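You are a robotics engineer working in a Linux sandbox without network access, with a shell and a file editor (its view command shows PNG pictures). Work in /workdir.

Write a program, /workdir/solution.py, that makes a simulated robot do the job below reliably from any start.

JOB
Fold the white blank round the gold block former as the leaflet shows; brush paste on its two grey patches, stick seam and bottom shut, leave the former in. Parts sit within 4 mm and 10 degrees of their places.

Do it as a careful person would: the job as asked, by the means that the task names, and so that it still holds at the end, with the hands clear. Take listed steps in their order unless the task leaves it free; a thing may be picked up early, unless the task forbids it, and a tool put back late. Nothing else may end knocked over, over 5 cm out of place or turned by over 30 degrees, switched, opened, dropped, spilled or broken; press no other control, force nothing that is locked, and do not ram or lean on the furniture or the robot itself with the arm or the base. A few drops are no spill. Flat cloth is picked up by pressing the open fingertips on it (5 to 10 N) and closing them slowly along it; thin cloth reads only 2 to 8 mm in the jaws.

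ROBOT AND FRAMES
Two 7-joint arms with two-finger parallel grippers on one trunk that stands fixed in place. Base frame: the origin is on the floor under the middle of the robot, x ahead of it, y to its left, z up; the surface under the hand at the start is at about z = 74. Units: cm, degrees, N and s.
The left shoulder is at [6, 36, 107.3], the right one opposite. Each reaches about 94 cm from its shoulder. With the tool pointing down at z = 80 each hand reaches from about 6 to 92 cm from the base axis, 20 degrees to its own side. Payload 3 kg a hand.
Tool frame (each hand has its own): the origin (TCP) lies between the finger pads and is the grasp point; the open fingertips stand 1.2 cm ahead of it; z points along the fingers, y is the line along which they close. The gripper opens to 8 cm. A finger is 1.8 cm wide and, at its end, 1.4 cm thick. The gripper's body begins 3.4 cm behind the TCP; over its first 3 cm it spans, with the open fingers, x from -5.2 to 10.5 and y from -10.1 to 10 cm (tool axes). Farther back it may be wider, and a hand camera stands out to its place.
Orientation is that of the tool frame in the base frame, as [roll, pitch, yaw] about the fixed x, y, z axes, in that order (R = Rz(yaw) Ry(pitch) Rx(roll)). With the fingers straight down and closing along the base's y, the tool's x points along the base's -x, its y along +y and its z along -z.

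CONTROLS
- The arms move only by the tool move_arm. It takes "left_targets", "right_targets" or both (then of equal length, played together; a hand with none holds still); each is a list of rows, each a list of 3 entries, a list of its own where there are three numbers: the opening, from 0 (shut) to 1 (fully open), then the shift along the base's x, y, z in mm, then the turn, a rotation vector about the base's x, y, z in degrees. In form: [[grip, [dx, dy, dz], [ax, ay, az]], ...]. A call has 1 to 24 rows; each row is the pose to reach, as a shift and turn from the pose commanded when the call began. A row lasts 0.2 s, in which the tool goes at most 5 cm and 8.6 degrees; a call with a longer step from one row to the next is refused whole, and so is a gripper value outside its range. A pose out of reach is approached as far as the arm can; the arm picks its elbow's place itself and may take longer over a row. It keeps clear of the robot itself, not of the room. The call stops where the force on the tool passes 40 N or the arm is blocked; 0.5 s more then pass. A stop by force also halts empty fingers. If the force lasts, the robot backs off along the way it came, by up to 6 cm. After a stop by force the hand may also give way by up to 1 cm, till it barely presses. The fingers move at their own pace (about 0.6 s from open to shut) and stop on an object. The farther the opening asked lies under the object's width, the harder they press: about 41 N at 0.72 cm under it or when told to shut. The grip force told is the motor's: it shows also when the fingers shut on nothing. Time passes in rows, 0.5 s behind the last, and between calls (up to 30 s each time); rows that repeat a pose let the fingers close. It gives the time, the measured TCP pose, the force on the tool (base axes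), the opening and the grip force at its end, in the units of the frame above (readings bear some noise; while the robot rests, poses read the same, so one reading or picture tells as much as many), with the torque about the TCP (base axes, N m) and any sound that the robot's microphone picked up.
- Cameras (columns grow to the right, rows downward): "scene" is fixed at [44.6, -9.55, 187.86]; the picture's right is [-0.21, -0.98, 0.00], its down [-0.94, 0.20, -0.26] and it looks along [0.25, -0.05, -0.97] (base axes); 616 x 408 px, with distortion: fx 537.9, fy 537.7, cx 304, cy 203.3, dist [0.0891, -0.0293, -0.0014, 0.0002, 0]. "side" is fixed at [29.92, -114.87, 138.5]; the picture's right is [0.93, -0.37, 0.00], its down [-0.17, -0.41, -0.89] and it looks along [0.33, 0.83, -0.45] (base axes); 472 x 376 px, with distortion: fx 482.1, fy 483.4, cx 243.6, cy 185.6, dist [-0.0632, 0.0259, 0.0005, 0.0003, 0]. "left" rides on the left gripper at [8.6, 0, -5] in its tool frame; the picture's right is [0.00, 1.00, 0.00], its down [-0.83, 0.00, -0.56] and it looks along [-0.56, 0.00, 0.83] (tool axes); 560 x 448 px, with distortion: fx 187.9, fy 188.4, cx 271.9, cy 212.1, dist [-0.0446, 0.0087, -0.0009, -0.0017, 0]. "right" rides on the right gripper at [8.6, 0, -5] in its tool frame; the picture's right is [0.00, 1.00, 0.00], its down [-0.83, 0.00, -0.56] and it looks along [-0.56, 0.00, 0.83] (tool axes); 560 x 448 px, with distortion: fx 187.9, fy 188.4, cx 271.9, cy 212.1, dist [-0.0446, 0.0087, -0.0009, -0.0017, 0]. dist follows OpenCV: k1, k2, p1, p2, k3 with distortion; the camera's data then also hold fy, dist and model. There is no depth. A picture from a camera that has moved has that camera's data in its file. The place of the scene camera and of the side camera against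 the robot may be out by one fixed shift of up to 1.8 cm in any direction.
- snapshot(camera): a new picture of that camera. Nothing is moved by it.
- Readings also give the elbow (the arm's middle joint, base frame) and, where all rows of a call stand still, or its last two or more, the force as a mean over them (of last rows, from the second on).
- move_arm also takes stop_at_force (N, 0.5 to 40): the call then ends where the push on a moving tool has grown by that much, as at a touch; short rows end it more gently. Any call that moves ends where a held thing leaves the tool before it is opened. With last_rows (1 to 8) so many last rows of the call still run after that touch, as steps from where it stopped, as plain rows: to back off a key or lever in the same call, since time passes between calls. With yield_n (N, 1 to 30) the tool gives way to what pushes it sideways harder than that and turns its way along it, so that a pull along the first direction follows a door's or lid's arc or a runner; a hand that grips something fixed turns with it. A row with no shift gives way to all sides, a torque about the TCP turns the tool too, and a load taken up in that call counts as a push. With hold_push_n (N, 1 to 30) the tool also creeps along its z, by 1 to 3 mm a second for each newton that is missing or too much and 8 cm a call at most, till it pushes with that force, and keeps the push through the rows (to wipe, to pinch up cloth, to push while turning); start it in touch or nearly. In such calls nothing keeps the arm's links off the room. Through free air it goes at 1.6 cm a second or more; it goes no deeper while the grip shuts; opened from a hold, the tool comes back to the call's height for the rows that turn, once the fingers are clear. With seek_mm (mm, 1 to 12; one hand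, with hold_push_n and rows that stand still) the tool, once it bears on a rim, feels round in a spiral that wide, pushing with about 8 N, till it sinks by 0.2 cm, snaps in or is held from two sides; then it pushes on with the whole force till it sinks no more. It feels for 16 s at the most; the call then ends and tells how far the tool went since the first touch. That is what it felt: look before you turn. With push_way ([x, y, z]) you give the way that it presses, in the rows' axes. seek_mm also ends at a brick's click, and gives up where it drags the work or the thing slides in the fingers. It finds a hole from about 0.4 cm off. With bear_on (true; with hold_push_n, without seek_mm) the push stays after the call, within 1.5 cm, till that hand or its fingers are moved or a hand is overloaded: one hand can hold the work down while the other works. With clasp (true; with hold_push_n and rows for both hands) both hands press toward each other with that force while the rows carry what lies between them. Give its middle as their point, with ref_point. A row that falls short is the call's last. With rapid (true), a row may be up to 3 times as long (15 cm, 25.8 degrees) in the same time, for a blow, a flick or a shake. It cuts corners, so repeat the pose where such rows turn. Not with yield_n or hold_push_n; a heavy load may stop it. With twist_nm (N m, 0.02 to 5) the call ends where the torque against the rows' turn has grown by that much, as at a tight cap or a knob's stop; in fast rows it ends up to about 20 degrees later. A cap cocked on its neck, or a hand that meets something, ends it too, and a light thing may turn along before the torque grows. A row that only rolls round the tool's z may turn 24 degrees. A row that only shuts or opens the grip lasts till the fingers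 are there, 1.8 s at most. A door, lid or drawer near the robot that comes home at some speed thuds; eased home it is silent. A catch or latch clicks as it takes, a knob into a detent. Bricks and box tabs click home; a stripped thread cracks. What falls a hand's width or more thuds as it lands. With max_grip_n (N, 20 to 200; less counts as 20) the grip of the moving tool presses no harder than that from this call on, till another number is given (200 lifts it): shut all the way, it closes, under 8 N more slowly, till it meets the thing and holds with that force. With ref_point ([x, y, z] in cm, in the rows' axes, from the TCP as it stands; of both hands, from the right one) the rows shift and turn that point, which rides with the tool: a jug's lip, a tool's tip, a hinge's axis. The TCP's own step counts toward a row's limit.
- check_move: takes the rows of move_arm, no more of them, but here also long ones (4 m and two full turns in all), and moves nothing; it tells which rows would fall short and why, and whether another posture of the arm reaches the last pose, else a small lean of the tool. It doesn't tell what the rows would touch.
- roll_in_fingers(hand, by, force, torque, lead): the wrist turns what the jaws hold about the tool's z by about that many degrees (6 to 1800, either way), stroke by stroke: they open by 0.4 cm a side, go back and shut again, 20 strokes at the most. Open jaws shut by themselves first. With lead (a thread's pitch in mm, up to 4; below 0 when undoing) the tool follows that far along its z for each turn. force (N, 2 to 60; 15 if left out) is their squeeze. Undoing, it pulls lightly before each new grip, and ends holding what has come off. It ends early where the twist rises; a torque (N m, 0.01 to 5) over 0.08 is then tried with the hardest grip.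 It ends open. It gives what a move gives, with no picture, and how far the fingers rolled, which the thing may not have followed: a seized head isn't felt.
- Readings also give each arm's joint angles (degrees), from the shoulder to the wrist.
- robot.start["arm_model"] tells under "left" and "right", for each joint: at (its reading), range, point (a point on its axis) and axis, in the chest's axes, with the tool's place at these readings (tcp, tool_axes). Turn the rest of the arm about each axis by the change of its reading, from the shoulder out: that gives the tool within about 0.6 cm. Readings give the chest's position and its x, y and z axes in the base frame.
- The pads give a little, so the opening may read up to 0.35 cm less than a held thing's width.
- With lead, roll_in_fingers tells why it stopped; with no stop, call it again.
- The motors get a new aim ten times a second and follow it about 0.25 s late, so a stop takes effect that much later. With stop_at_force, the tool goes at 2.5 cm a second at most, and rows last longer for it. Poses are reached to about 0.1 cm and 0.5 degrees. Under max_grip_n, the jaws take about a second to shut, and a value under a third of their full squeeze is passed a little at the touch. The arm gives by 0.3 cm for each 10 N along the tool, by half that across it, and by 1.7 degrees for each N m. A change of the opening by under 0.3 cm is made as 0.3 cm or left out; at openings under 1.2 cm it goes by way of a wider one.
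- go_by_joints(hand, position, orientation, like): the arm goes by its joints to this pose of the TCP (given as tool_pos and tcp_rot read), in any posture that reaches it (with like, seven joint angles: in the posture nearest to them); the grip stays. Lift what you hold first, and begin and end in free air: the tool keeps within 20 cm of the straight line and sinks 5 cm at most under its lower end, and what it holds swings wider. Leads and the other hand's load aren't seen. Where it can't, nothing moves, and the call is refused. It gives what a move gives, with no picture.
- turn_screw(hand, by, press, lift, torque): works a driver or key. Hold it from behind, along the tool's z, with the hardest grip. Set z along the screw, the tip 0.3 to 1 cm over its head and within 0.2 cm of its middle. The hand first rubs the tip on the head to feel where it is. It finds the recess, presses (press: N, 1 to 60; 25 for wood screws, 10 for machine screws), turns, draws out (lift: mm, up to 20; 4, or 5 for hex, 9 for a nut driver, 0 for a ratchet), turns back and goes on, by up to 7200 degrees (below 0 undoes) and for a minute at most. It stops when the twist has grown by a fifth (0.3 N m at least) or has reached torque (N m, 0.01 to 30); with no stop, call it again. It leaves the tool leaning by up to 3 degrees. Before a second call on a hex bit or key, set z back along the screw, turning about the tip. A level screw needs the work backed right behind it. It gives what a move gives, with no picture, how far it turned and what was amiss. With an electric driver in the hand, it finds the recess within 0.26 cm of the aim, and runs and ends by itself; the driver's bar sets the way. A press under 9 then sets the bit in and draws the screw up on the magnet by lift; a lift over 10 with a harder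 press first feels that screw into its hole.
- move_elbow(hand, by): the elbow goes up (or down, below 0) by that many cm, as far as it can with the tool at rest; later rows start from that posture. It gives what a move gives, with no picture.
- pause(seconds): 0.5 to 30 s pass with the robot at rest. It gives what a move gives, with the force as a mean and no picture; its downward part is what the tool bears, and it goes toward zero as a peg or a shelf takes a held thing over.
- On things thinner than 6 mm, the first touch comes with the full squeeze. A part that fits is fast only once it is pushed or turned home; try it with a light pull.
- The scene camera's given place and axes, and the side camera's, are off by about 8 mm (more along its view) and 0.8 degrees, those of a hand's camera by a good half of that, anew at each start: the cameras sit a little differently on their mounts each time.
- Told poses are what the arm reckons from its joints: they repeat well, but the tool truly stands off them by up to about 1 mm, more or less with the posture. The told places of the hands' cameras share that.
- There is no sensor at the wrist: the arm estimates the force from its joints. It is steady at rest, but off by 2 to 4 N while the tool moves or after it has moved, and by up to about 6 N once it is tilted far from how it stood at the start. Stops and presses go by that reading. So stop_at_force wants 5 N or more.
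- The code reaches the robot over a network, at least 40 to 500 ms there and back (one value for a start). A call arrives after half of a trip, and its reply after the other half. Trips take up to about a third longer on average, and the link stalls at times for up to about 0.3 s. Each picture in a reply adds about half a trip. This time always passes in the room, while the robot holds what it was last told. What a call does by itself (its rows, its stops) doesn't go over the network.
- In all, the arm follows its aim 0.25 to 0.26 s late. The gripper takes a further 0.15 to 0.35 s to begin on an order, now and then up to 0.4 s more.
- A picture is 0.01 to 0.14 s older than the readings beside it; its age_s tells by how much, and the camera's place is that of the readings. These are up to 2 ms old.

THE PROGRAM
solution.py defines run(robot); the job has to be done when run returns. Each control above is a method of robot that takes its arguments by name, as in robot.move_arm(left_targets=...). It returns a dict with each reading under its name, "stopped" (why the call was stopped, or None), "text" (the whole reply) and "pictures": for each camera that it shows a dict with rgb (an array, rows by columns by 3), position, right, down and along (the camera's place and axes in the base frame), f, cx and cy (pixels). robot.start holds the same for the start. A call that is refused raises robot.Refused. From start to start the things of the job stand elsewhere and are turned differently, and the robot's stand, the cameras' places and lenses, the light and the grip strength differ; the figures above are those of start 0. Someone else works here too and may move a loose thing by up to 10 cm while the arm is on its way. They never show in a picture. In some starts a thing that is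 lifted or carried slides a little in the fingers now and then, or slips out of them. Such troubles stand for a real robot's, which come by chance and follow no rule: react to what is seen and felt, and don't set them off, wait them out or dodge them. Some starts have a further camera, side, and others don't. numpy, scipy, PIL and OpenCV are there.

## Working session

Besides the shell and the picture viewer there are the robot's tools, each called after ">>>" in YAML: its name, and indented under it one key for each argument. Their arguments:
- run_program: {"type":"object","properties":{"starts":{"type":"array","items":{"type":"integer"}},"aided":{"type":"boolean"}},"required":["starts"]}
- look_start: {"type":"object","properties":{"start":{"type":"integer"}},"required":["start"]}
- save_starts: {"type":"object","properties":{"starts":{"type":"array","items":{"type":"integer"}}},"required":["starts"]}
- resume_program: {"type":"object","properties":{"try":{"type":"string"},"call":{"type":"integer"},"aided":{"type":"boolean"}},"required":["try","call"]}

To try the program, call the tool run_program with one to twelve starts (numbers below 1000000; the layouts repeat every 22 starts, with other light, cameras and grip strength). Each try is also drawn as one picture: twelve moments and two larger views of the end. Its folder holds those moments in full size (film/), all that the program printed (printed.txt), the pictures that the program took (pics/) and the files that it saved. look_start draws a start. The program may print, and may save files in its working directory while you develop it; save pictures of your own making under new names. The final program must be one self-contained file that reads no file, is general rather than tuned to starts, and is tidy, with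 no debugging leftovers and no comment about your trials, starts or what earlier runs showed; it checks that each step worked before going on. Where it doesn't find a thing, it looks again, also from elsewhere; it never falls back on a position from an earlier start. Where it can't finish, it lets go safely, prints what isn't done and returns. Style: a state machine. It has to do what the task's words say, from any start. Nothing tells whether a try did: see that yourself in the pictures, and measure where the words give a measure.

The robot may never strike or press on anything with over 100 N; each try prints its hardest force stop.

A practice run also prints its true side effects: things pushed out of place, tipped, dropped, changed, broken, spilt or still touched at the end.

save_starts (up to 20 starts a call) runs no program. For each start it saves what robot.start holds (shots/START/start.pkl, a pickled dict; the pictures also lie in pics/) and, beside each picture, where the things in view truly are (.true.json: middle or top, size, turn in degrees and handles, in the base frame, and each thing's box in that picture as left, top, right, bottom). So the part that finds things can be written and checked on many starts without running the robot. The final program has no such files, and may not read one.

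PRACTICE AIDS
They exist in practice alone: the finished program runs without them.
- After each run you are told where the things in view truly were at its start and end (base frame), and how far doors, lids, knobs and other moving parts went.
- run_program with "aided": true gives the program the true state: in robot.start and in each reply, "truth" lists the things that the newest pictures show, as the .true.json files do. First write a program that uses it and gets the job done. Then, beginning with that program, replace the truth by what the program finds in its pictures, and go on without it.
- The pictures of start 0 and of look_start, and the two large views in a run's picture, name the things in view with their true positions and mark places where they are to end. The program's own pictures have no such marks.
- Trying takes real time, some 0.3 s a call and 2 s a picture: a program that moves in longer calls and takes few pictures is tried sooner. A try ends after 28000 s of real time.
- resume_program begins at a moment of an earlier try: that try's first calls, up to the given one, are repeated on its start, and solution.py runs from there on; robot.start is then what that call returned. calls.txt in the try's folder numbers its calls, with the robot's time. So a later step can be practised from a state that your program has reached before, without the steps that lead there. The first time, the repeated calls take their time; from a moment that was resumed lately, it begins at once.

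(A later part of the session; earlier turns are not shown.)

>>> run_program:
  starts: [85,86,87,88,89,90,91,92,93,94,95]

```text
start 85: the program ran to its end; ended at 361 s after 140 calls; force stops 0; side effects: none; picture: runs/062_start85/film.png
truly, at the start (base frame, cm): white bag blank middle [52.2, -21.0, 74.0], turned -125.0 degrees; gold block former middle [70.9, 2.9, 76.6], turned -83.0 degrees; paste pot brush middle [58.5, -46.7, 80.8], turned -58.0 degrees; blue banded bundle middle [64.5, 26.2, 75.1], turned -90.0 degrees; white bag blank front middle [43.4, -33.6, 75.4], turned to 8.1 degrees (shut 90.0, open 0.0); press board middle [50.8, 34.2, 74.8], turned -90.0 degrees; paste pot middle [58.5, -46.7, 77.1], turned -58.0 degrees; white bag blank right side middle [47.8, -27.4, 74.2], turned to 3.6 degrees (shut 90.0, open 0.0); wing nut middle [74.6, 23.9, 76.0], turned 0.0 degrees; red banded bundle middle [64.5, 34.2, 75.1], turned -90.0 degrees; white bag blank inner bottom flap middle [35.5, -28.0, 76.0], turned to 21.5 degrees (shut 90.0, open 0.0); white bag blank left tuck middle [49.1, -9.5, 75.2], turned to 24.0 degrees (shut 90.0, open 0.0); white bag blank right tuck middle [40.3, -22.0, 74.8], turned to 24.0 degrees (shut 90.0, open 0.0); wing nut middle [74.6, 30.9, 76.0], turned 0.0 degrees; white bag blank seam flap middle [59.3, -11.8, 75.9], turned to 22.0 degrees (shut 90.0, open 0.0); white bag blank outer bottom flap middle [44.2, -15.3, 74.9], turned to 25.5 degrees (shut 90.0, open 0.0)
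truly, at the end (base frame, cm): white bag blank middle [46.9, -3.2, 74.0], turned 90.0 degrees; gold block former middle [44.7, -3.2, 76.7], turned 90.0 degrees; paste pot brush middle [58.6, -46.8, 80.8], turned -58.0 degrees; press board middle [50.8, 34.2, 74.8], turned -90.0 degrees; top board middle [50.8, 59.2, 75.1], turned -90.0 degrees; paste pot middle [58.6, -46.7, 77.1], turned -58.0 degrees; green banded bundle middle [64.5, 42.2, 75.1], turned -90.0 degrees
truly, parts that move: white bag blank front turns from 90 (shut) to 0 (open) degrees: 8.1 at the start, 7.6 to 88.3 on the way, 88.2 at the end; white bag blank right side turns from 90 (shut) to 0 (open) degrees: 3.6 at the start, 2.1 to 91.3 on the way, 90.8 at the end; white bag blank inner bottom flap turns from 90 (shut) to 0 (open) degrees: 21.5 at the start, 21.5 to 90 on the way, 88.4 at the end; white bag blank left tuck turns from 90 (shut) to 0 (open) degrees: 24 at the start, 24 to 102.3 on the way, 88.4 at the end; white bag blank right tuck turns from 90 (shut) to 0 (open) degrees: 24 at the start, 24 to 102.7 on the way, 88.4 at the end; white bag blank seam flap turns from 90 (shut) to 0 (open) degrees: 22 at the start, 22 to 92 on the way, 86.5 at the end; white bag blank outer bottom flap turns from 90 (shut) to 0 (open) degrees: 25.5 at the start, 16.7 to 88.5 on the way, 87.5 at the end; white bag blank left side turns from 90 (shut) to 0 (open) degrees: 11 at the start, 11 to 90.4 on the way, 90.3 at the end
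The bag is folded and stuck, with the former in it.

start 86: the program ran to its end; ended at 493 s after 204 calls; force stops 0; side effects: none; picture: runs/062_start86/film.png
truly, at the start (base frame, cm): white bag blank middle [77.3, -33.8, 74.0], turned -92.0 degrees; gold block former middle [69.0, -4.8, 76.6], turned 46.0 degrees; paste pot brush middle [62.3, -55.4, 80.8], turned -79.0 degrees; paste pot middle [62.3, -55.4, 77.1], turned -79.0 degrees; white bag blank inner bottom flap middle [67.1, -48.9, 76.0], turned to 21.5 degrees (shut 90.0, open 0.0); white bag blank right tuck middle [67.8, -41.2, 74.8], turned to 24.0 degrees (shut 90.0, open 0.0); blue banded bundle middle [79.5, 21.2, 75.1], turned -90.0 degrees; white bag blank outer bottom flap middle [67.5, -33.5, 74.9], turned to 25.5 degrees (shut 90.0, open 0.0); white bag blank left tuck middle [68.4, -25.9, 75.2], turned to 24.0 degrees (shut 90.0, open 0.0); press board middle [65.8, 29.2, 74.8], turned -90.0 degrees; wing nut middle [89.6, 18.9, 76.0], turned 0.0 degrees; red banded bundle middle [79.5, 29.2, 75.1], turned -90.0 degrees; white bag blank seam flap middle [78.2, -22.3, 75.9], turned to 22.0 degrees (shut 90.0, open 0.0); wing nut middle [89.6, 25.9, 76.0], turned 0.0 degrees
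truly, at the end (base frame, cm): white bag blank middle [47.4, -3.7, 74.0], turned 91.0 degrees; gold block former middle [45.2, -3.8, 76.7], turned 91.0 degrees; paste pot brush middle [62.3, -55.5, 80.8], turned 139.0 degrees; paste pot middle [62.3, -55.4, 77.1], turned -79.0 degrees
truly, parts that move: white bag blank inner bottom flap turns from 90 (shut) to 0 (open) degrees: 21.5 at the start, 21.5 to 90 on the way, 89.4 at the end; white bag blank right tuck turns from 90 (shut) to 0 (open) degrees: 24 at the start, 24 to 100.7 on the way, 89 at the end; white bag blank outer bottom flap turns from 90 (shut) to 0 (open) degrees: 25.5 at the start, 22.8 to 90.6 on the way, 90 at the end; white bag blank left tuck turns from 90 (shut) to 0 (open) degrees: 24 at the start, 24 to 100 on the way, 89 at the end; white bag blank seam flap turns from 90 (shut) to 0 (open) degrees: 22 at the start, 22 to 91.9 on the way, 88 at the end; white bag blank left side turns from 90 (shut) to 0 (open) degrees: 11 at the start, 11 to 90.1 on the way, 89.8 at the end; white bag blank right side turns from 90 (shut) to 0 (open) degrees: 3.6 at the start, 2.1 to 91.3 on the way, 91.3 at the end; white bag blank front turns from 90 (shut) to 0 (open) degrees: 8.1 at the start, 7.9 to 88.4 on the way, 88.2 at the end
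stroke: the move ended early: stopped in row 12 (right hand): the held thing left the tool; the commanded pose is now the measured one
The bag is folded and stuck, with the former in it.

start 87: the program ran to its end; ended at 775 s after 312 calls; force stops 0; side effects: none; picture: runs/062_start87/film.png
truly, at the start (base frame, cm): white bag blank middle [78.9, -11.8, 74.0], turned -90.0 degrees; gold block former middle [60.7, 4.5, 76.6], turned 103.0 degrees; paste pot brush middle [74.2, -39.3, 80.8], turned -71.0 degrees; white bag blank inner bottom flap middle [69.3, -27.2, 76.0], turned to 21.5 degrees (shut 90.0, open 0.0); paste pot middle [74.2, -39.3, 77.1], turned -71.0 degrees; white bag blank right tuck middle [69.7, -19.5, 74.8], turned to 24.0 degrees (shut 90.0, open 0.0); white bag blank front middle [79.1, -27.2, 75.4], turned to 8.1 degrees (shut 90.0, open 0.0); white bag blank outer bottom flap middle [69.1, -11.8, 74.9], turned to 25.5 degrees (shut 90.0, open 0.0); white bag blank right side middle [79.1, -19.6, 74.2], turned to 3.6 degrees (shut 90.0, open 0.0); white bag blank left tuck middle [69.7, -4.2, 75.2], turned to 24.0 degrees (shut 90.0, open 0.0); press board middle [65.8, 44.2, 74.8], turned -90.0 degrees; medium former middle [89.2, -62.5, 94.9], turned -90.0 degrees; white bag blank left side middle [79.0, -4.1, 74.6], turned to 11.0 degrees (shut 90.0, open 0.0); blue banded bundle middle [79.5, 36.2, 75.1], turned -90.0 degrees; white bag blank seam flap middle [79.3, -0.2, 75.9], turned to 22.0 degrees (shut 90.0, open 0.0)
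truly, at the end (base frame, cm): white bag blank middle [47.4, -0.6, 74.0], turned 89.0 degrees; gold block former middle [45.2, -0.6, 76.7], turned 89.0 degrees
truly, parts that move: white bag blank inner bottom flap turns from 90 (shut) to 0 (open) degrees: 21.5 at the start, 21.5 to 90 on the way, 90 at the end; white bag blank right tuck turns from 90 (shut) to 0 (open) degrees: 24 at the start, 24 to 100 on the way, 89.3 at the end; white bag blank front turns from 90 (shut) to 0 (open) degrees: 8.1 at the start, 7.6 to 89.5 on the way, 89.3 at the end; white bag blank outer bottom flap turns from 90 (shut) to 0 (open) degrees: 25.5 at the start, 22.7 to 90.6 on the way, 90.6 at the end; white bag blank right side turns from 90 (shut) to 0 (open) degrees: 3.6 at the start, 0 to 91.3 on the way, 90.9 at the end; white bag blank left tuck turns from 90 (shut) to 0 (open) degrees: 24 at the start, 24 to 100.3 on the way, 89.3 at the end; white bag blank left side turns from 90 (shut) to 0 (open) degrees: 11 at the start, 11 to 90.3 on the way, 90.2 at the end; white bag blank seam flap turns from 90 (shut) to 0 (open) degrees: 22 at the start, 22 to 92 on the way, 89.6 at the end
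dip: the move ended early: stopped in row 16 (right hand): the held thing left the tool; the commanded pose is now the measured one
find_brush: the brush is not to be seen
find_brush: the brush is not to be seen
The bag is folded and stuck, with the former in it.

start 88: the program ran to its end; ended at 382 s after 168 calls; force stops 0; side effects: none; picture: runs/062_start88/film.png
truly, at the start (base frame, cm): white bag blank middle [67.2, -24.6, 74.0], turned -131.0 degrees; gold block former middle [81.4, 3.1, 76.6], turned -22.0 degrees; white bag blank front middle [57.1, -36.3, 75.4], turned to 8.1 degrees (shut 90.0, open 0.0); white bag blank inner bottom flap middle [49.8, -29.9, 76.0], turned to 21.5 degrees (shut 90.0, open 0.0); white bag blank right side middle [62.2, -30.6, 74.2], turned to 3.6 degrees (shut 90.0, open 0.0); white bag blank right tuck middle [55.2, -24.4, 74.8], turned to 24.0 degrees (shut 90.0, open 0.0); press board middle [65.8, 29.2, 74.8], turned -90.0 degrees; paste pot brush middle [79.9, -51.8, 80.8], turned -101.0 degrees; white bag blank outer bottom flap middle [59.8, -18.2, 74.9], turned to 25.5 degrees (shut 90.0, open 0.0); blue banded bundle middle [79.5, 21.2, 75.1], turned -90.0 degrees; red banded bundle middle [79.5, 29.2, 75.1], turned -90.0 degrees; white bag blank left side middle [72.3, -18.9, 74.6], turned to 11.0 degrees (shut 90.0, open 0.0); paste pot middle [79.9, -51.8, 77.1], turned -101.0 degrees; white bag blank left tuck middle [65.2, -12.8, 75.2], turned to 24.0 degrees (shut 90.0, open 0.0); white bag blank seam flap middle [75.1, -16.2, 75.9], turned to 22.0 degrees (shut 90.0, open 0.0); wing nut middle [89.6, 18.9, 76.0], turned 0.0 degrees
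truly, at the end (base frame, cm): white bag blank middle [47.7, -3.6, 74.0], turned 89.0 degrees; gold block former middle [45.5, -3.6, 76.7], turned 89.0 degrees
truly, parts that move: white bag blank front turns from 90 (shut) to 0 (open) degrees: 8.1 at the start, 7.8 to 89.2 on the way, 89.2 at the end; white bag blank inner bottom flap turns from 90 (shut) to 0 (open) degrees: 21.5 at the start, 21.5 to 89.3 on the way, 89.3 at the end; white bag blank right side turns from 90 (shut) to 0 (open) degrees: 3.6 at the start, 2 to 91.3 on the way, 90.8 at the end; white bag blank right tuck turns from 90 (shut) to 0 (open) degrees: 24 at the start, 24 to 97.8 on the way, 88.9 at the end; white bag blank outer bottom flap turns from 90 (shut) to 0 (open) degrees: 25.5 at the start, 22.8 to 89.8 on the way, 89.8 at the end; white bag blank left side turns from 90 (shut) to 0 (open) degrees: 11 at the start, 11 to 90.1 on the way, 90 at the end; white bag blank left tuck turns from 90 (shut) to 0 (open) degrees: 24 at the start, 24 to 96.8 on the way, 88.9 at the end; white bag blank seam flap turns from 90 (shut) to 0 (open) degrees: 22 at the start, 22 to 92 on the way, 89.3 at the end
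The bag is folded and stuck, with the former in it.

start 89: the program ran to its end; ended at 333 s after 126 calls; force stops 0; side effects: none; picture: runs/062_start89/film.png
truly, at the start (base frame, cm): white bag blank middle [60.0, -7.2, 74.0], turned 97.0 degrees; gold block former middle [48.8, 24.0, 76.6], turned 59.0 degrees; paste pot brush middle [53.1, -34.7, 80.8], turned -69.0 degrees; white bag blank seam flap middle [60.9, -18.7, 75.9], turned to 22.0 degrees (shut 90.0, open 0.0); paste pot middle [53.1, -34.7, 77.1], turned -69.0 degrees; white bag blank left side middle [60.8, -14.8, 74.6], turned to 11.0 degrees (shut 90.0, open 0.0); white bag blank front middle [58.0, 8.2, 75.4], turned to 8.1 degrees (shut 90.0, open 0.0); white bag blank left tuck middle [70.0, -13.6, 75.2], turned to 24.0 degrees (shut 90.0, open 0.0); white bag blank inner bottom flap middle [67.6, 9.3, 76.0], turned to 21.5 degrees (shut 90.0, open 0.0); white bag blank outer bottom flap middle [69.7, -6.0, 74.9], turned to 25.5 degrees (shut 90.0, open 0.0); white bag blank right side middle [58.9, 0.6, 74.2], turned to 3.6 degrees (shut 90.0, open 0.0); blue banded bundle middle [64.5, 41.2, 75.1], turned -90.0 degrees; white bag blank right tuck middle [68.2, 1.6, 74.8], turned to 24.0 degrees (shut 90.0, open 0.0); press board middle [50.8, 49.2, 74.8], turned -90.0 degrees; wing nut middle [74.6, 38.9, 76.0], turned 0.0 degrees; medium former middle [74.2, -57.5, 94.9], turned -90.0 degrees
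truly, at the end (base frame, cm): white bag blank middle [43.9, 1.1, 74.0], turned 89.0 degrees; gold block former middle [41.7, 1.1, 76.7], turned 89.0 degrees; paste pot brush middle [53.1, -34.8, 80.8], turned -69.0 degrees; press board middle [50.8, 49.2, 74.8], turned -90.0 degrees; paste pot middle [53.1, -34.7, 77.1], turned -69.0 degrees; red banded bundle middle [64.5, 49.2, 75.1], turned -90.0 degrees
truly, parts that move: white bag blank seam flap turns from 90 (shut) to 0 (open) degrees: 22 at the start, 22 to 91.5 on the way, 89.5 at the end; white bag blank left side turns from 90 (shut) to 0 (open) degrees: 11 at the start, 11 to 91.4 on the way, 90.3 at the end; white bag blank front turns from 90 (shut) to 0 (open) degrees: 8.1 at the start, 8 to 89.8 on the way, 89.7 at the end; white bag blank left tuck turns from 90 (shut) to 0 (open) degrees: 24 at the start, 24 to 99.3 on the way, 89.1 at the end; white bag blank inner bottom flap turns from 90 (shut) to 0 (open) degrees: 21.5 at the start, 21.5 to 89.6 on the way, 89.6 at the end; white bag blank outer bottom flap turns from 90 (shut) to 0 (open) degrees: 25.5 at the start, 22.7 to 90.4 on the way, 90.4 at the end; white bag blank right side turns from 90 (shut) to 0 (open) degrees: 3.6 at the start, 2.2 to 91.3 on the way, 90.5 at the end; white bag blank right tuck turns from 90 (shut) to 0 (open) degrees: 24 at the start, 24 to 107.4 on the way, 89.1 at the end
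The bag is folded and stuck, with the former in it.

start 90: the program ran to its end; ended at 327 s after 140 calls; force stops 0; side effects: none; picture: runs/062_start90/film.png
truly, at the start (base frame, cm): white bag blank middle [68.5, -21.2, 74.0], turned -113.0 degrees; gold block former middle [73.0, 1.2, 76.6], turned 95.0 degrees; white bag blank inner bottom flap middle [53.6, -31.5, 76.0], turned to 21.5 degrees (shut 90.0, open 0.0); white bag blank right tuck middle [57.0, -24.6, 74.8], turned to 24.0 degrees (shut 90.0, open 0.0); white bag blank front middle [62.5, -35.4, 75.4], turned to 8.1 degrees (shut 90.0, open 0.0); white bag blank outer bottom flap middle [59.5, -17.3, 74.9], turned to 25.5 degrees (shut 90.0, open 0.0); white bag blank right side middle [65.6, -28.4, 74.2], turned to 3.6 degrees (shut 90.0, open 0.0); top board middle [65.8, 59.2, 75.1], turned -90.0 degrees; white bag blank left tuck middle [63.0, -10.6, 75.2], turned to 24.0 degrees (shut 90.0, open 0.0); white bag blank left side middle [71.7, -14.2, 74.6], turned to 11.0 degrees (shut 90.0, open 0.0); press board middle [65.8, 34.2, 74.8], turned -90.0 degrees; white bag blank seam flap middle [73.5, -10.7, 75.9], turned to 22.0 degrees (shut 90.0, open 0.0)
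truly, at the end (base frame, cm): white bag blank middle [47.9, -0.5, 74.0], turned 89.0 degrees; gold block former middle [45.7, -0.5, 76.7], turned 89.0 degrees
truly, parts that move: white bag blank inner bottom flap turns from 90 (shut) to 0 (open) degrees: 21.5 at the start, 21.5 to 88.9 on the way, 88.9 at the end; white bag blank right tuck turns from 90 (shut) to 0 (open) degrees: 24 at the start, 24 to 103.8 on the way, 88.7 at the end; white bag blank front turns from 90 (shut) to 0 (open) degrees: 8.1 at the start, 7.9 to 89.6 on the way, 89.5 at the end; white bag blank outer bottom flap turns from 90 (shut) to 0 (open) degrees: 25.5 at the start, 22.8 to 88.7 on the way, 88.7 at the end; white bag blank right side turns from 90 (shut) to 0 (open) degrees: 3.6 at the start, 2.2 to 91.3 on the way, 90.7 at the end; white bag blank left tuck turns from 90 (shut) to 0 (open) degrees: 24 at the start, 24 to 99.4 on the way, 88.7 at the end; white bag blank left side turns from 90 (shut) to 0 (open) degrees: 11 at the start, 11 to 91 on the way, 90 at the end; white bag blank seam flap turns from 90 (shut) to 0 (open) degrees: 22 at the start, 22 to 91.7 on the way, 89.8 at the end
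The bag is folded and stuck, with the former in it.

start 91: the program ran to its end; ended at 553 s after 226 calls; force stops 0; side effects: none; picture: runs/062_start91/film.png
truly, at the start (base frame, cm): white bag blank middle [75.5, -9.7, 74.0], turned -68.0 degrees; gold block former middle [79.8, 15.1, 76.6], turned 117.0 degrees; white bag blank right tuck middle [69.8, -20.3, 74.8], turned to 24.0 degrees (shut 90.0, open 0.0); white bag blank inner bottom flap middle [72.3, -27.5, 76.0], turned to 21.5 degrees (shut 90.0, open 0.0); white bag blank outer bottom flap middle [66.4, -13.3, 74.9], turned to 25.5 degrees (shut 90.0, open 0.0); paste pot brush middle [74.8, -38.1, 80.8], turned -57.0 degrees; white bag blank left tuck middle [64.1, -6.1, 75.2], turned to 24.0 degrees (shut 90.0, open 0.0); paste pot middle [74.8, -38.1, 77.1], turned -57.0 degrees; white bag blank right side middle [78.5, -16.9, 74.2], turned to 3.6 degrees (shut 90.0, open 0.0); white bag blank front middle [81.3, -24.0, 75.4], turned to 8.1 degrees (shut 90.0, open 0.0); white bag blank seam flap middle [71.6, 1.2, 75.9], turned to 22.0 degrees (shut 90.0, open 0.0); white bag blank left side middle [72.7, -2.5, 74.6], turned to 11.0 degrees (shut 90.0, open 0.0); press board middle [70.8, 44.2, 74.8], turned -90.0 degrees; blue banded bundle middle [84.5, 36.2, 75.1], turned -90.0 degrees; red banded bundle middle [84.5, 44.2, 75.1], turned -90.0 degrees; wing nut middle [94.6, 33.9, 76.0], turned 0.0 degrees
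truly, at the end (base frame, cm): white bag blank middle [47.3, -1.1, 74.0], turned 89.0 degrees; gold block former middle [45.1, -1.0, 76.7], turned 89.0 degrees
truly, parts that move: white bag blank right tuck turns from 90 (shut) to 0 (open) degrees: 24 at the start, 24 to 102.8 on the way, 90.3 at the end; white bag blank inner bottom flap turns from 90 (shut) to 0 (open) degrees: 21.5 at the start, 21.5 to 91 on the way, 90.8 at the end; white bag blank outer bottom flap turns from 90 (shut) to 0 (open) degrees: 25.5 at the start, 22.7 to 90.8 on the way, 90.8 at the end; white bag blank left tuck turns from 90 (shut) to 0 (open) degrees: 24 at the start, 24 to 103.4 on the way, 90.3 at the end; white bag blank right side turns from 90 (shut) to 0 (open) degrees: 3.6 at the start, 2.2 to 91.4 on the way, 89.3 at the end; white bag blank front turns from 90 (shut) to 0 (open) degrees: 8.1 at the start, 8 to 91 on the way, 91 at the end; white bag blank seam flap turns from 90 (shut) to 0 (open) degrees: 22 at the start, 22 to 90.9 on the way, 88.8 at the end; white bag blank left side turns from 90 (shut) to 0 (open) degrees: 11 at the start, 11 to 91.1 on the way, 91 at the end
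relay: the move ended early: stopped in row 4 (left hand): the held thing left the tool; the commanded pose is now the measured one
relay: the move ended early: stopped in row 5 (left hand): the held thing left the tool; the commanded pose is now the measured one
The bag is folded and stuck, with the former in it.

start 92: the program ran to its end; ended at 396 s after 156 calls; force stops 0; side effects: none; picture: runs/062_start92/film.png
truly, at the start (base frame, cm): white bag blank middle [74.0, -14.8, 74.0], turned -110.0 degrees; gold block former middle [87.0, 7.8, 76.6], turned 93.0 degrees; white bag blank inner bottom flap middle [59.7, -26.0, 76.0], turned to 21.5 degrees (shut 90.0, open 0.0); white bag blank right tuck middle [62.7, -18.9, 74.8], turned to 24.0 degrees (shut 90.0, open 0.0); white bag blank front middle [68.8, -29.3, 75.4], turned to 8.1 degrees (shut 90.0, open 0.0); press board middle [70.8, 34.2, 74.8], turned -90.0 degrees; white bag blank left tuck middle [67.8, -4.5, 75.2], turned to 24.0 degrees (shut 90.0, open 0.0); white bag blank outer bottom flap middle [64.7, -11.5, 74.9], turned to 25.5 degrees (shut 90.0, open 0.0); white bag blank right side middle [71.5, -22.2, 74.2], turned to 3.6 degrees (shut 90.0, open 0.0); blue banded bundle middle [84.5, 26.2, 75.1], turned -90.0 degrees; paste pot brush middle [75.1, -49.6, 80.8], turned -74.0 degrees; white bag blank seam flap middle [78.3, -4.0, 75.9], turned to 22.0 degrees (shut 90.0, open 0.0); red banded bundle middle [84.5, 34.2, 75.1], turned -90.0 degrees; paste pot middle [75.1, -49.6, 77.1], turned -74.0 degrees; white bag blank left side middle [76.7, -7.6, 74.6], turned to 11.0 degrees (shut 90.0, open 0.0)
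truly, at the end (base frame, cm): white bag blank middle [48.6, -0.8, 74.0], turned 90.0 degrees; gold block former middle [46.4, -0.9, 76.7], turned 90.0 degrees
truly, parts that move: white bag blank inner bottom flap turns from 90 (shut) to 0 (open) degrees: 21.5 at the start, 21.5 to 88.7 on the way, 88.7 at the end; white bag blank right tuck turns from 90 (shut) to 0 (open) degrees: 24 at the start, 24 to 98.1 on the way, 88.6 at the end; white bag blank front turns from 90 (shut) to 0 (open) degrees: 8.1 at the start, 8.1 to 89.8 on the way, 89 at the end; white bag blank left tuck turns from 90 (shut) to 0 (open) degrees: 24 at the start, 24 to 97.5 on the way, 88.6 at the end; white bag blank outer bottom flap turns from 90 (shut) to 0 (open) degrees: 25.5 at the start, 22.6 to 88.3 on the way, 88.2 at the end; white bag blank right side turns from 90 (shut) to 0 (open) degrees: 3.6 at the start, 2.1 to 91.3 on the way, 91.2 at the end; white bag blank seam flap turns from 90 (shut) to 0 (open) degrees: 22 at the start, 22 to 90.7 on the way, 90.1 at the end; white bag blank left side turns from 90 (shut) to 0 (open) degrees: 11 at the start, 11 to 91.4 on the way, 89.9 at the end
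The bag is folded and stuck, with the former in it.

start 93: the program ran to its end; ended at 374 s after 155 calls; force stops 0; side effects: none; picture: runs/062_start93/film.png
truly, at the start (base frame, cm): white bag blank middle [72.8, -30.0, 74.0], turned 158.0 degrees; gold block former middle [81.5, 6.8, 76.6], turned -157.0 degrees; white bag blank front middle [58.4, -24.4, 75.4], turned to 8.1 degrees (shut 90.0, open 0.0); paste pot brush middle [61.1, -48.0, 80.8], turned -104.0 degrees; white bag blank right side middle [65.5, -27.3, 74.2], turned to 3.6 degrees (shut 90.0, open 0.0); white bag blank inner bottom flap middle [62.1, -15.4, 76.0], turned to 21.5 degrees (shut 90.0, open 0.0); paste pot middle [61.1, -48.0, 77.1], turned -104.0 degrees; top board middle [65.8, 59.2, 75.1], turned -90.0 degrees; white bag blank right tuck middle [69.0, -18.6, 74.8], turned to 24.0 degrees (shut 90.0, open 0.0); white bag blank outer bottom flap middle [76.4, -20.9, 74.9], turned to 25.5 degrees (shut 90.0, open 0.0); white bag blank left side middle [79.9, -33.0, 74.6], turned to 11.0 degrees (shut 90.0, open 0.0); press board middle [65.8, 34.2, 74.8], turned -90.0 degrees; white bag blank seam flap middle [83.3, -34.8, 75.9], turned to 22.0 degrees (shut 90.0, open 0.0); white bag blank left tuck middle [83.2, -24.3, 75.2], turned to 24.0 degrees (shut 90.0, open 0.0)
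truly, at the end (base frame, cm): white bag blank middle [47.9, -0.9, 74.0], turned 89.0 degrees; gold block former middle [45.7, -0.9, 76.7], turned 89.0 degrees; paste pot brush middle [61.2, -48.0, 80.8], turned -104.0 degrees; paste pot middle [61.1, -48.0, 77.1], turned -105.0 degrees
truly, parts that move: white bag blank front turns from 90 (shut) to 0 (open) degrees: 8.1 at the start, 7.9 to 89.8 on the way, 89.6 at the end; white bag blank right side turns from 90 (shut) to 0 (open) degrees: 3.6 at the start, 2.2 to 91.3 on the way, 90.6 at the end; white bag blank inner bottom flap turns from 90 (shut) to 0 (open) degrees: 21.5 at the start, 21.5 to 89.6 on the way, 89.6 at the end; white bag blank right tuck turns from 90 (shut) to 0 (open) degrees: 24 at the start, 24 to 103.4 on the way, 89.1 at the end; white bag blank outer bottom flap turns from 90 (shut) to 0 (open) degrees: 25.5 at the start, 22.8 to 90.4 on the way, 90.4 at the end; white bag blank left side turns from 90 (shut) to 0 (open) degrees: 11 at the start, 11 to 90.6 on the way, 90.3 at the end; white bag blank seam flap turns from 90 (shut) to 0 (open) degrees: 22 at the start, 22 to 92 on the way, 89.6 at the end; white bag blank left tuck turns from 90 (shut) to 0 (open) degrees: 24 at the start, 24 to 98.2 on the way, 89.1 at the end
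The bag is folded and stuck, with the former in it.

start 94: the program ran to its end; ended at 334 s after 146 calls; force stops 0; side effects: none; picture: runs/062_start94/film.png
truly, at the start (base frame, cm): white bag blank middle [67.8, -21.5, 74.0], turned -91.0 degrees; gold block former middle [62.0, 8.7, 76.6], turned -32.0 degrees; paste pot brush middle [64.0, -46.7, 80.8], turned -66.0 degrees; white bag blank inner bottom flap middle [57.8, -36.7, 76.0], turned to 21.5 degrees (shut 90.0, open 0.0); white bag blank right tuck middle [58.4, -29.0, 74.8], turned to 24.0 degrees (shut 90.0, open 0.0); paste pot middle [64.0, -46.7, 77.1], turned -66.0 degrees; white bag blank front middle [67.5, -37.0, 75.4], turned to 8.1 degrees (shut 90.0, open 0.0); white bag blank outer bottom flap middle [57.9, -21.3, 74.9], turned to 25.5 degrees (shut 90.0, open 0.0); white bag blank right side middle [67.7, -29.3, 74.2], turned to 3.6 degrees (shut 90.0, open 0.0); press board middle [60.8, 39.2, 74.8], turned -90.0 degrees; white bag blank left tuck middle [58.7, -13.7, 75.2], turned to 24.0 degrees (shut 90.0, open 0.0); white bag blank seam flap middle [68.5, -10.0, 75.9], turned to 22.0 degrees (shut 90.0, open 0.0); blue banded bundle middle [74.5, 31.2, 75.1], turned -90.0 degrees; white bag blank left side middle [68.1, -13.8, 74.6], turned to 11.0 degrees (shut 90.0, open 0.0); red banded bundle middle [74.5, 39.2, 75.1], turned -90.0 degrees; wing nut middle [84.6, 28.9, 76.0], turned 0.0 degrees
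truly, at the end (base frame, cm): white bag blank middle [47.5, -0.6, 74.0], turned 89.0 degrees; gold block former middle [45.3, -0.6, 76.7], turned 89.0 degrees; paste pot brush middle [64.1, -46.9, 80.8], turned -66.0 degrees; press board middle [60.8, 39.2, 74.8], turned -90.0 degrees; paste pot middle [64.1, -46.8, 77.1], turned -66.0 degrees
truly, parts that move: white bag blank inner bottom flap turns from 90 (shut) to 0 (open) degrees: 21.5 at the start, 21.5 to 90.8 on the way, 90.7 at the end; white bag blank right tuck turns from 90 (shut) to 0 (open) degrees: 24 at the start, 24 to 101.5 on the way, 90.1 at the end; white bag blank front turns from 90 (shut) to 0 (open) degrees: 8.1 at the start, 8 to 88.4 on the way, 88 at the end; white bag blank outer bottom flap turns from 90 (shut) to 0 (open) degrees: 25.5 at the start, 22.7 to 90.8 on the way, 90.8 at the end; white bag blank right side turns from 90 (shut) to 0 (open) degrees: 3.6 at the start, 2.2 to 91.5 on the way, 91.3 at the end; white bag blank left tuck turns from 90 (shut) to 0 (open) degrees: 24 at the start, 24 to 101.4 on the way, 90.1 at the end; white bag blank seam flap turns from 90 (shut) to 0 (open) degrees: 22 at the start, 22 to 92 on the way, 89.4 at the end; white bag blank left side turns from 90 (shut) to 0 (open) degrees: 11 at the start, 11 to 90 on the way, 88 at the end
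The bag is folded and stuck, with the former in it.

start 95: the program ran to its end; ended at 839 s after 253 calls; force stops 0; side effects: none; picture: runs/062_start95/film.png
truly, at the start (base frame, cm): white bag blank middle [64.8, -5.6, 74.0], turned -100.0 degrees; gold block former middle [61.9, 23.2, 76.6], turned -103.0 degrees; white bag blank inner bottom flap middle [52.6, -19.1, 76.0], turned to 21.5 degrees (shut 90.0, open 0.0); white bag blank front middle [62.1, -20.9, 75.4], turned to 8.1 degrees (shut 90.0, open 0.0); white bag blank right tuck middle [54.4, -11.6, 74.8], turned to 24.0 degrees (shut 90.0, open 0.0); white bag blank right side middle [63.6, -13.3, 74.2], turned to 3.6 degrees (shut 90.0, open 0.0); white bag blank outer bottom flap middle [55.1, -3.9, 74.9], turned to 25.5 degrees (shut 90.0, open 0.0); press board middle [65.8, 49.2, 74.8], turned -90.0 degrees; white bag blank left tuck middle [57.1, 3.5, 75.2], turned to 24.0 degrees (shut 90.0, open 0.0); white bag blank left side middle [66.3, 1.9, 74.6], turned to 11.0 degrees (shut 90.0, open 0.0); blue banded bundle middle [79.5, 41.2, 75.1], turned -90.0 degrees; white bag blank seam flap middle [67.3, 5.7, 75.9], turned to 22.0 degrees (shut 90.0, open 0.0); paste pot brush middle [85.4, -28.5, 80.8], turned -87.0 degrees; red banded bundle middle [79.5, 49.2, 75.1], turned -90.0 degrees; paste pot middle [85.4, -28.5, 77.1], turned -87.0 degrees; wing nut middle [89.6, 38.9, 76.0], turned 0.0 degrees
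truly, at the end (base frame, cm): white bag blank middle [47.5, 4.9, 74.0], turned 90.0 degrees; gold block former middle [45.3, 4.9, 76.7], turned 90.0 degrees
truly, parts that move: white bag blank inner bottom flap turns from 90 (shut) to 0 (open) degrees: 21.5 at the start, 21.5 to 88.9 on the way, 88.9 at the end; white bag blank front turns from 90 (shut) to 0 (open) degrees: 8.1 at the start, 7.4 to 89.3 on the way, 89 at the end; white bag blank right tuck turns from 90 (shut) to 0 (open) degrees: 24 at the start, 24 to 99.9 on the way, 88.7 at the end; white bag blank right side turns from 90 (shut) to 0 (open) degrees: 3.6 at the start, 2.1 to 91.3 on the way, 91.2 at the end; white bag blank outer bottom flap turns from 90 (shut) to 0 (open) degrees: 25.5 at the start, 22.7 to 88.7 on the way, 88.6 at the end; white bag blank left tuck turns from 90 (shut) to 0 (open) degrees: 24 at the start, 24 to 99.1 on the way, 88.7 at the end; white bag blank left side turns from 90 (shut) to 0 (open) degrees: 11 at the start, 11 to 91 on the way, 89.9 at the end; white bag blank seam flap turns from 90 (shut) to 0 (open) degrees: 22 at the start, 22 to 91.1 on the way, 89.9 at the end
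dip: the move ended early: stopped in row 8 (right hand): the held thing left the tool; the commanded pose is now the measured one
The bag is folded and stuck, with the former in it.
```

```bash
cd /workdir; md5sum solution.py; python3 - <<'E'
import cv2,glob,numpy as np
ims=[]
for s in range(85,96):
    f=sorted(glob.glob(f'runs/062_start{s}/film/*.png'))[-1]; im=cv2.resize(cv2.imread(f),(560,350))
    cv2.putText(im,str(s),(30,30),0,1,(0,255,255),2); ims.append(im)
ims.append(ims[0]*0)
cv2.imwrite('pics/end062.png',np.vstack([np.hstack(ims[i:i+3]) for i in range(0,12,3)]))
E
```

```text
ba8bebb28ce5b9ebecfb258172380d3d  solution.py
```

View /workdir/pics/end062.png

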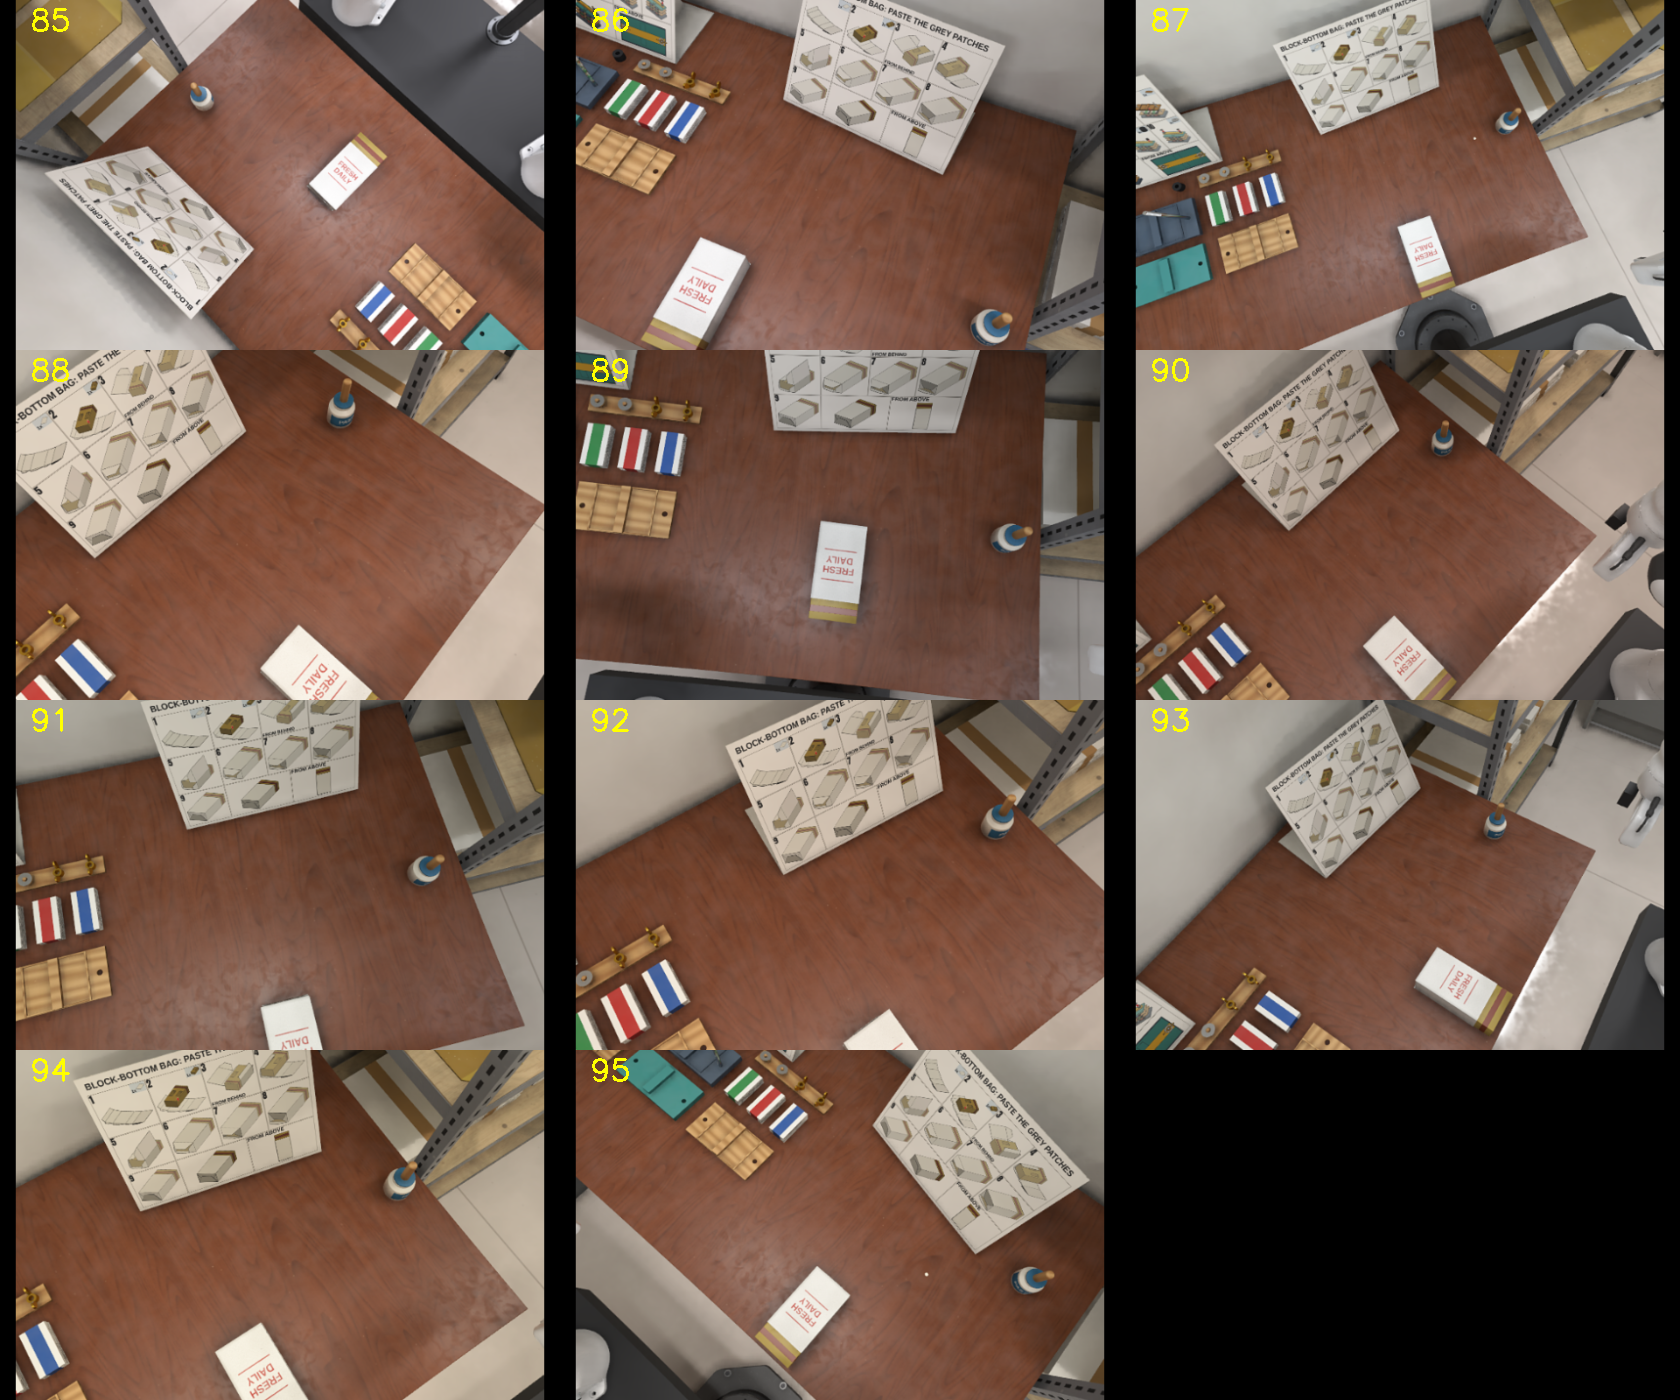

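View /workdir/runs/062_start87/film.png

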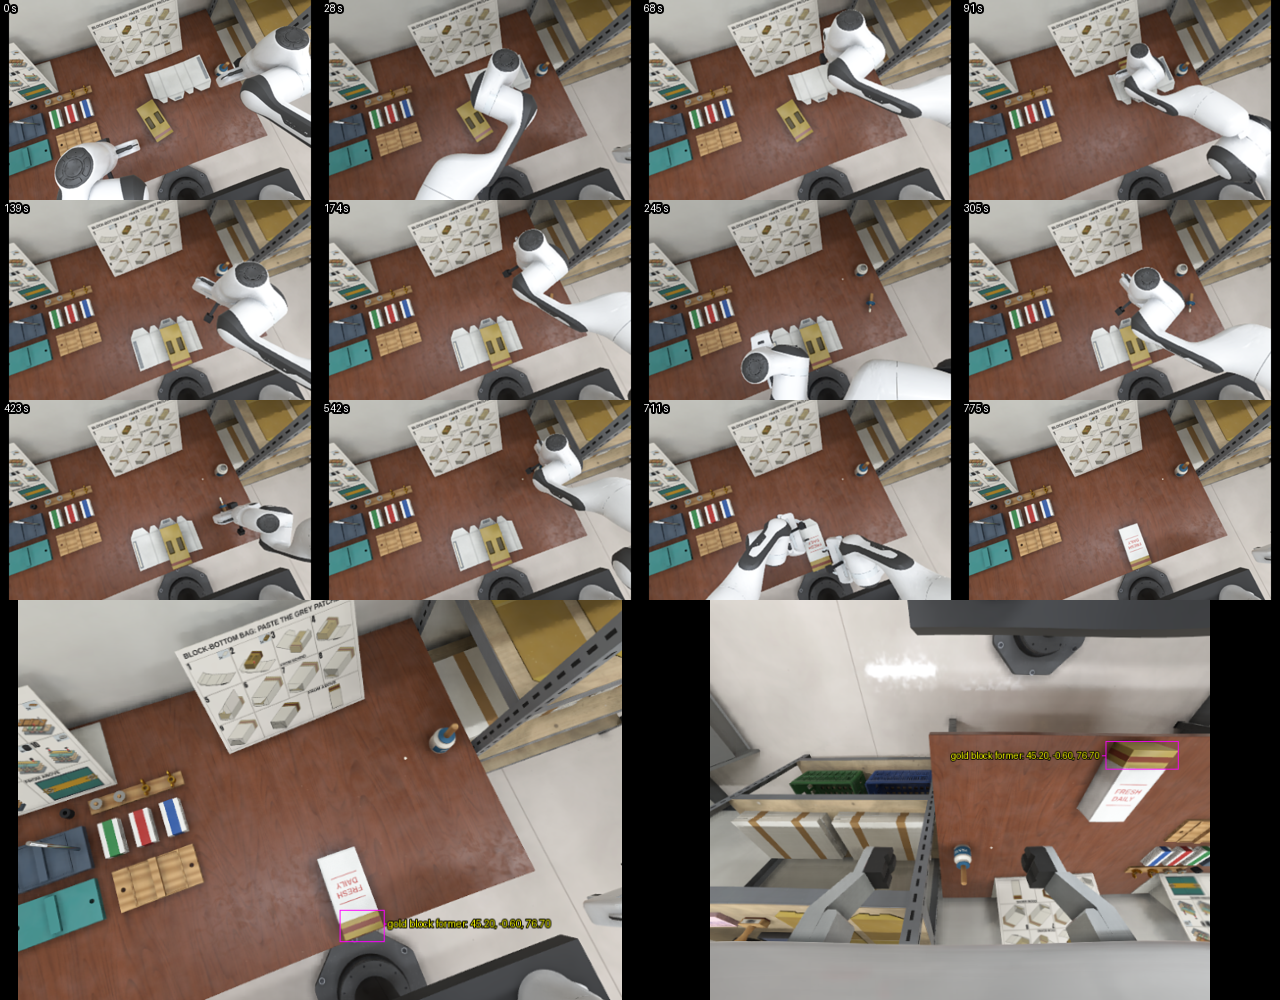

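```bash
cd /workdir && md5sum solution.py && python3 -m py_compile solution.py && echo compiled && wc -l solution.py && grep -nE "truth|open\(|pickle|imwrite|\.save\(|np\.load|json" solution.py | head
```

```text
ba8bebb28ce5b9ebecfb258172380d3d  solution.py
compiled
1769 solution.py
```

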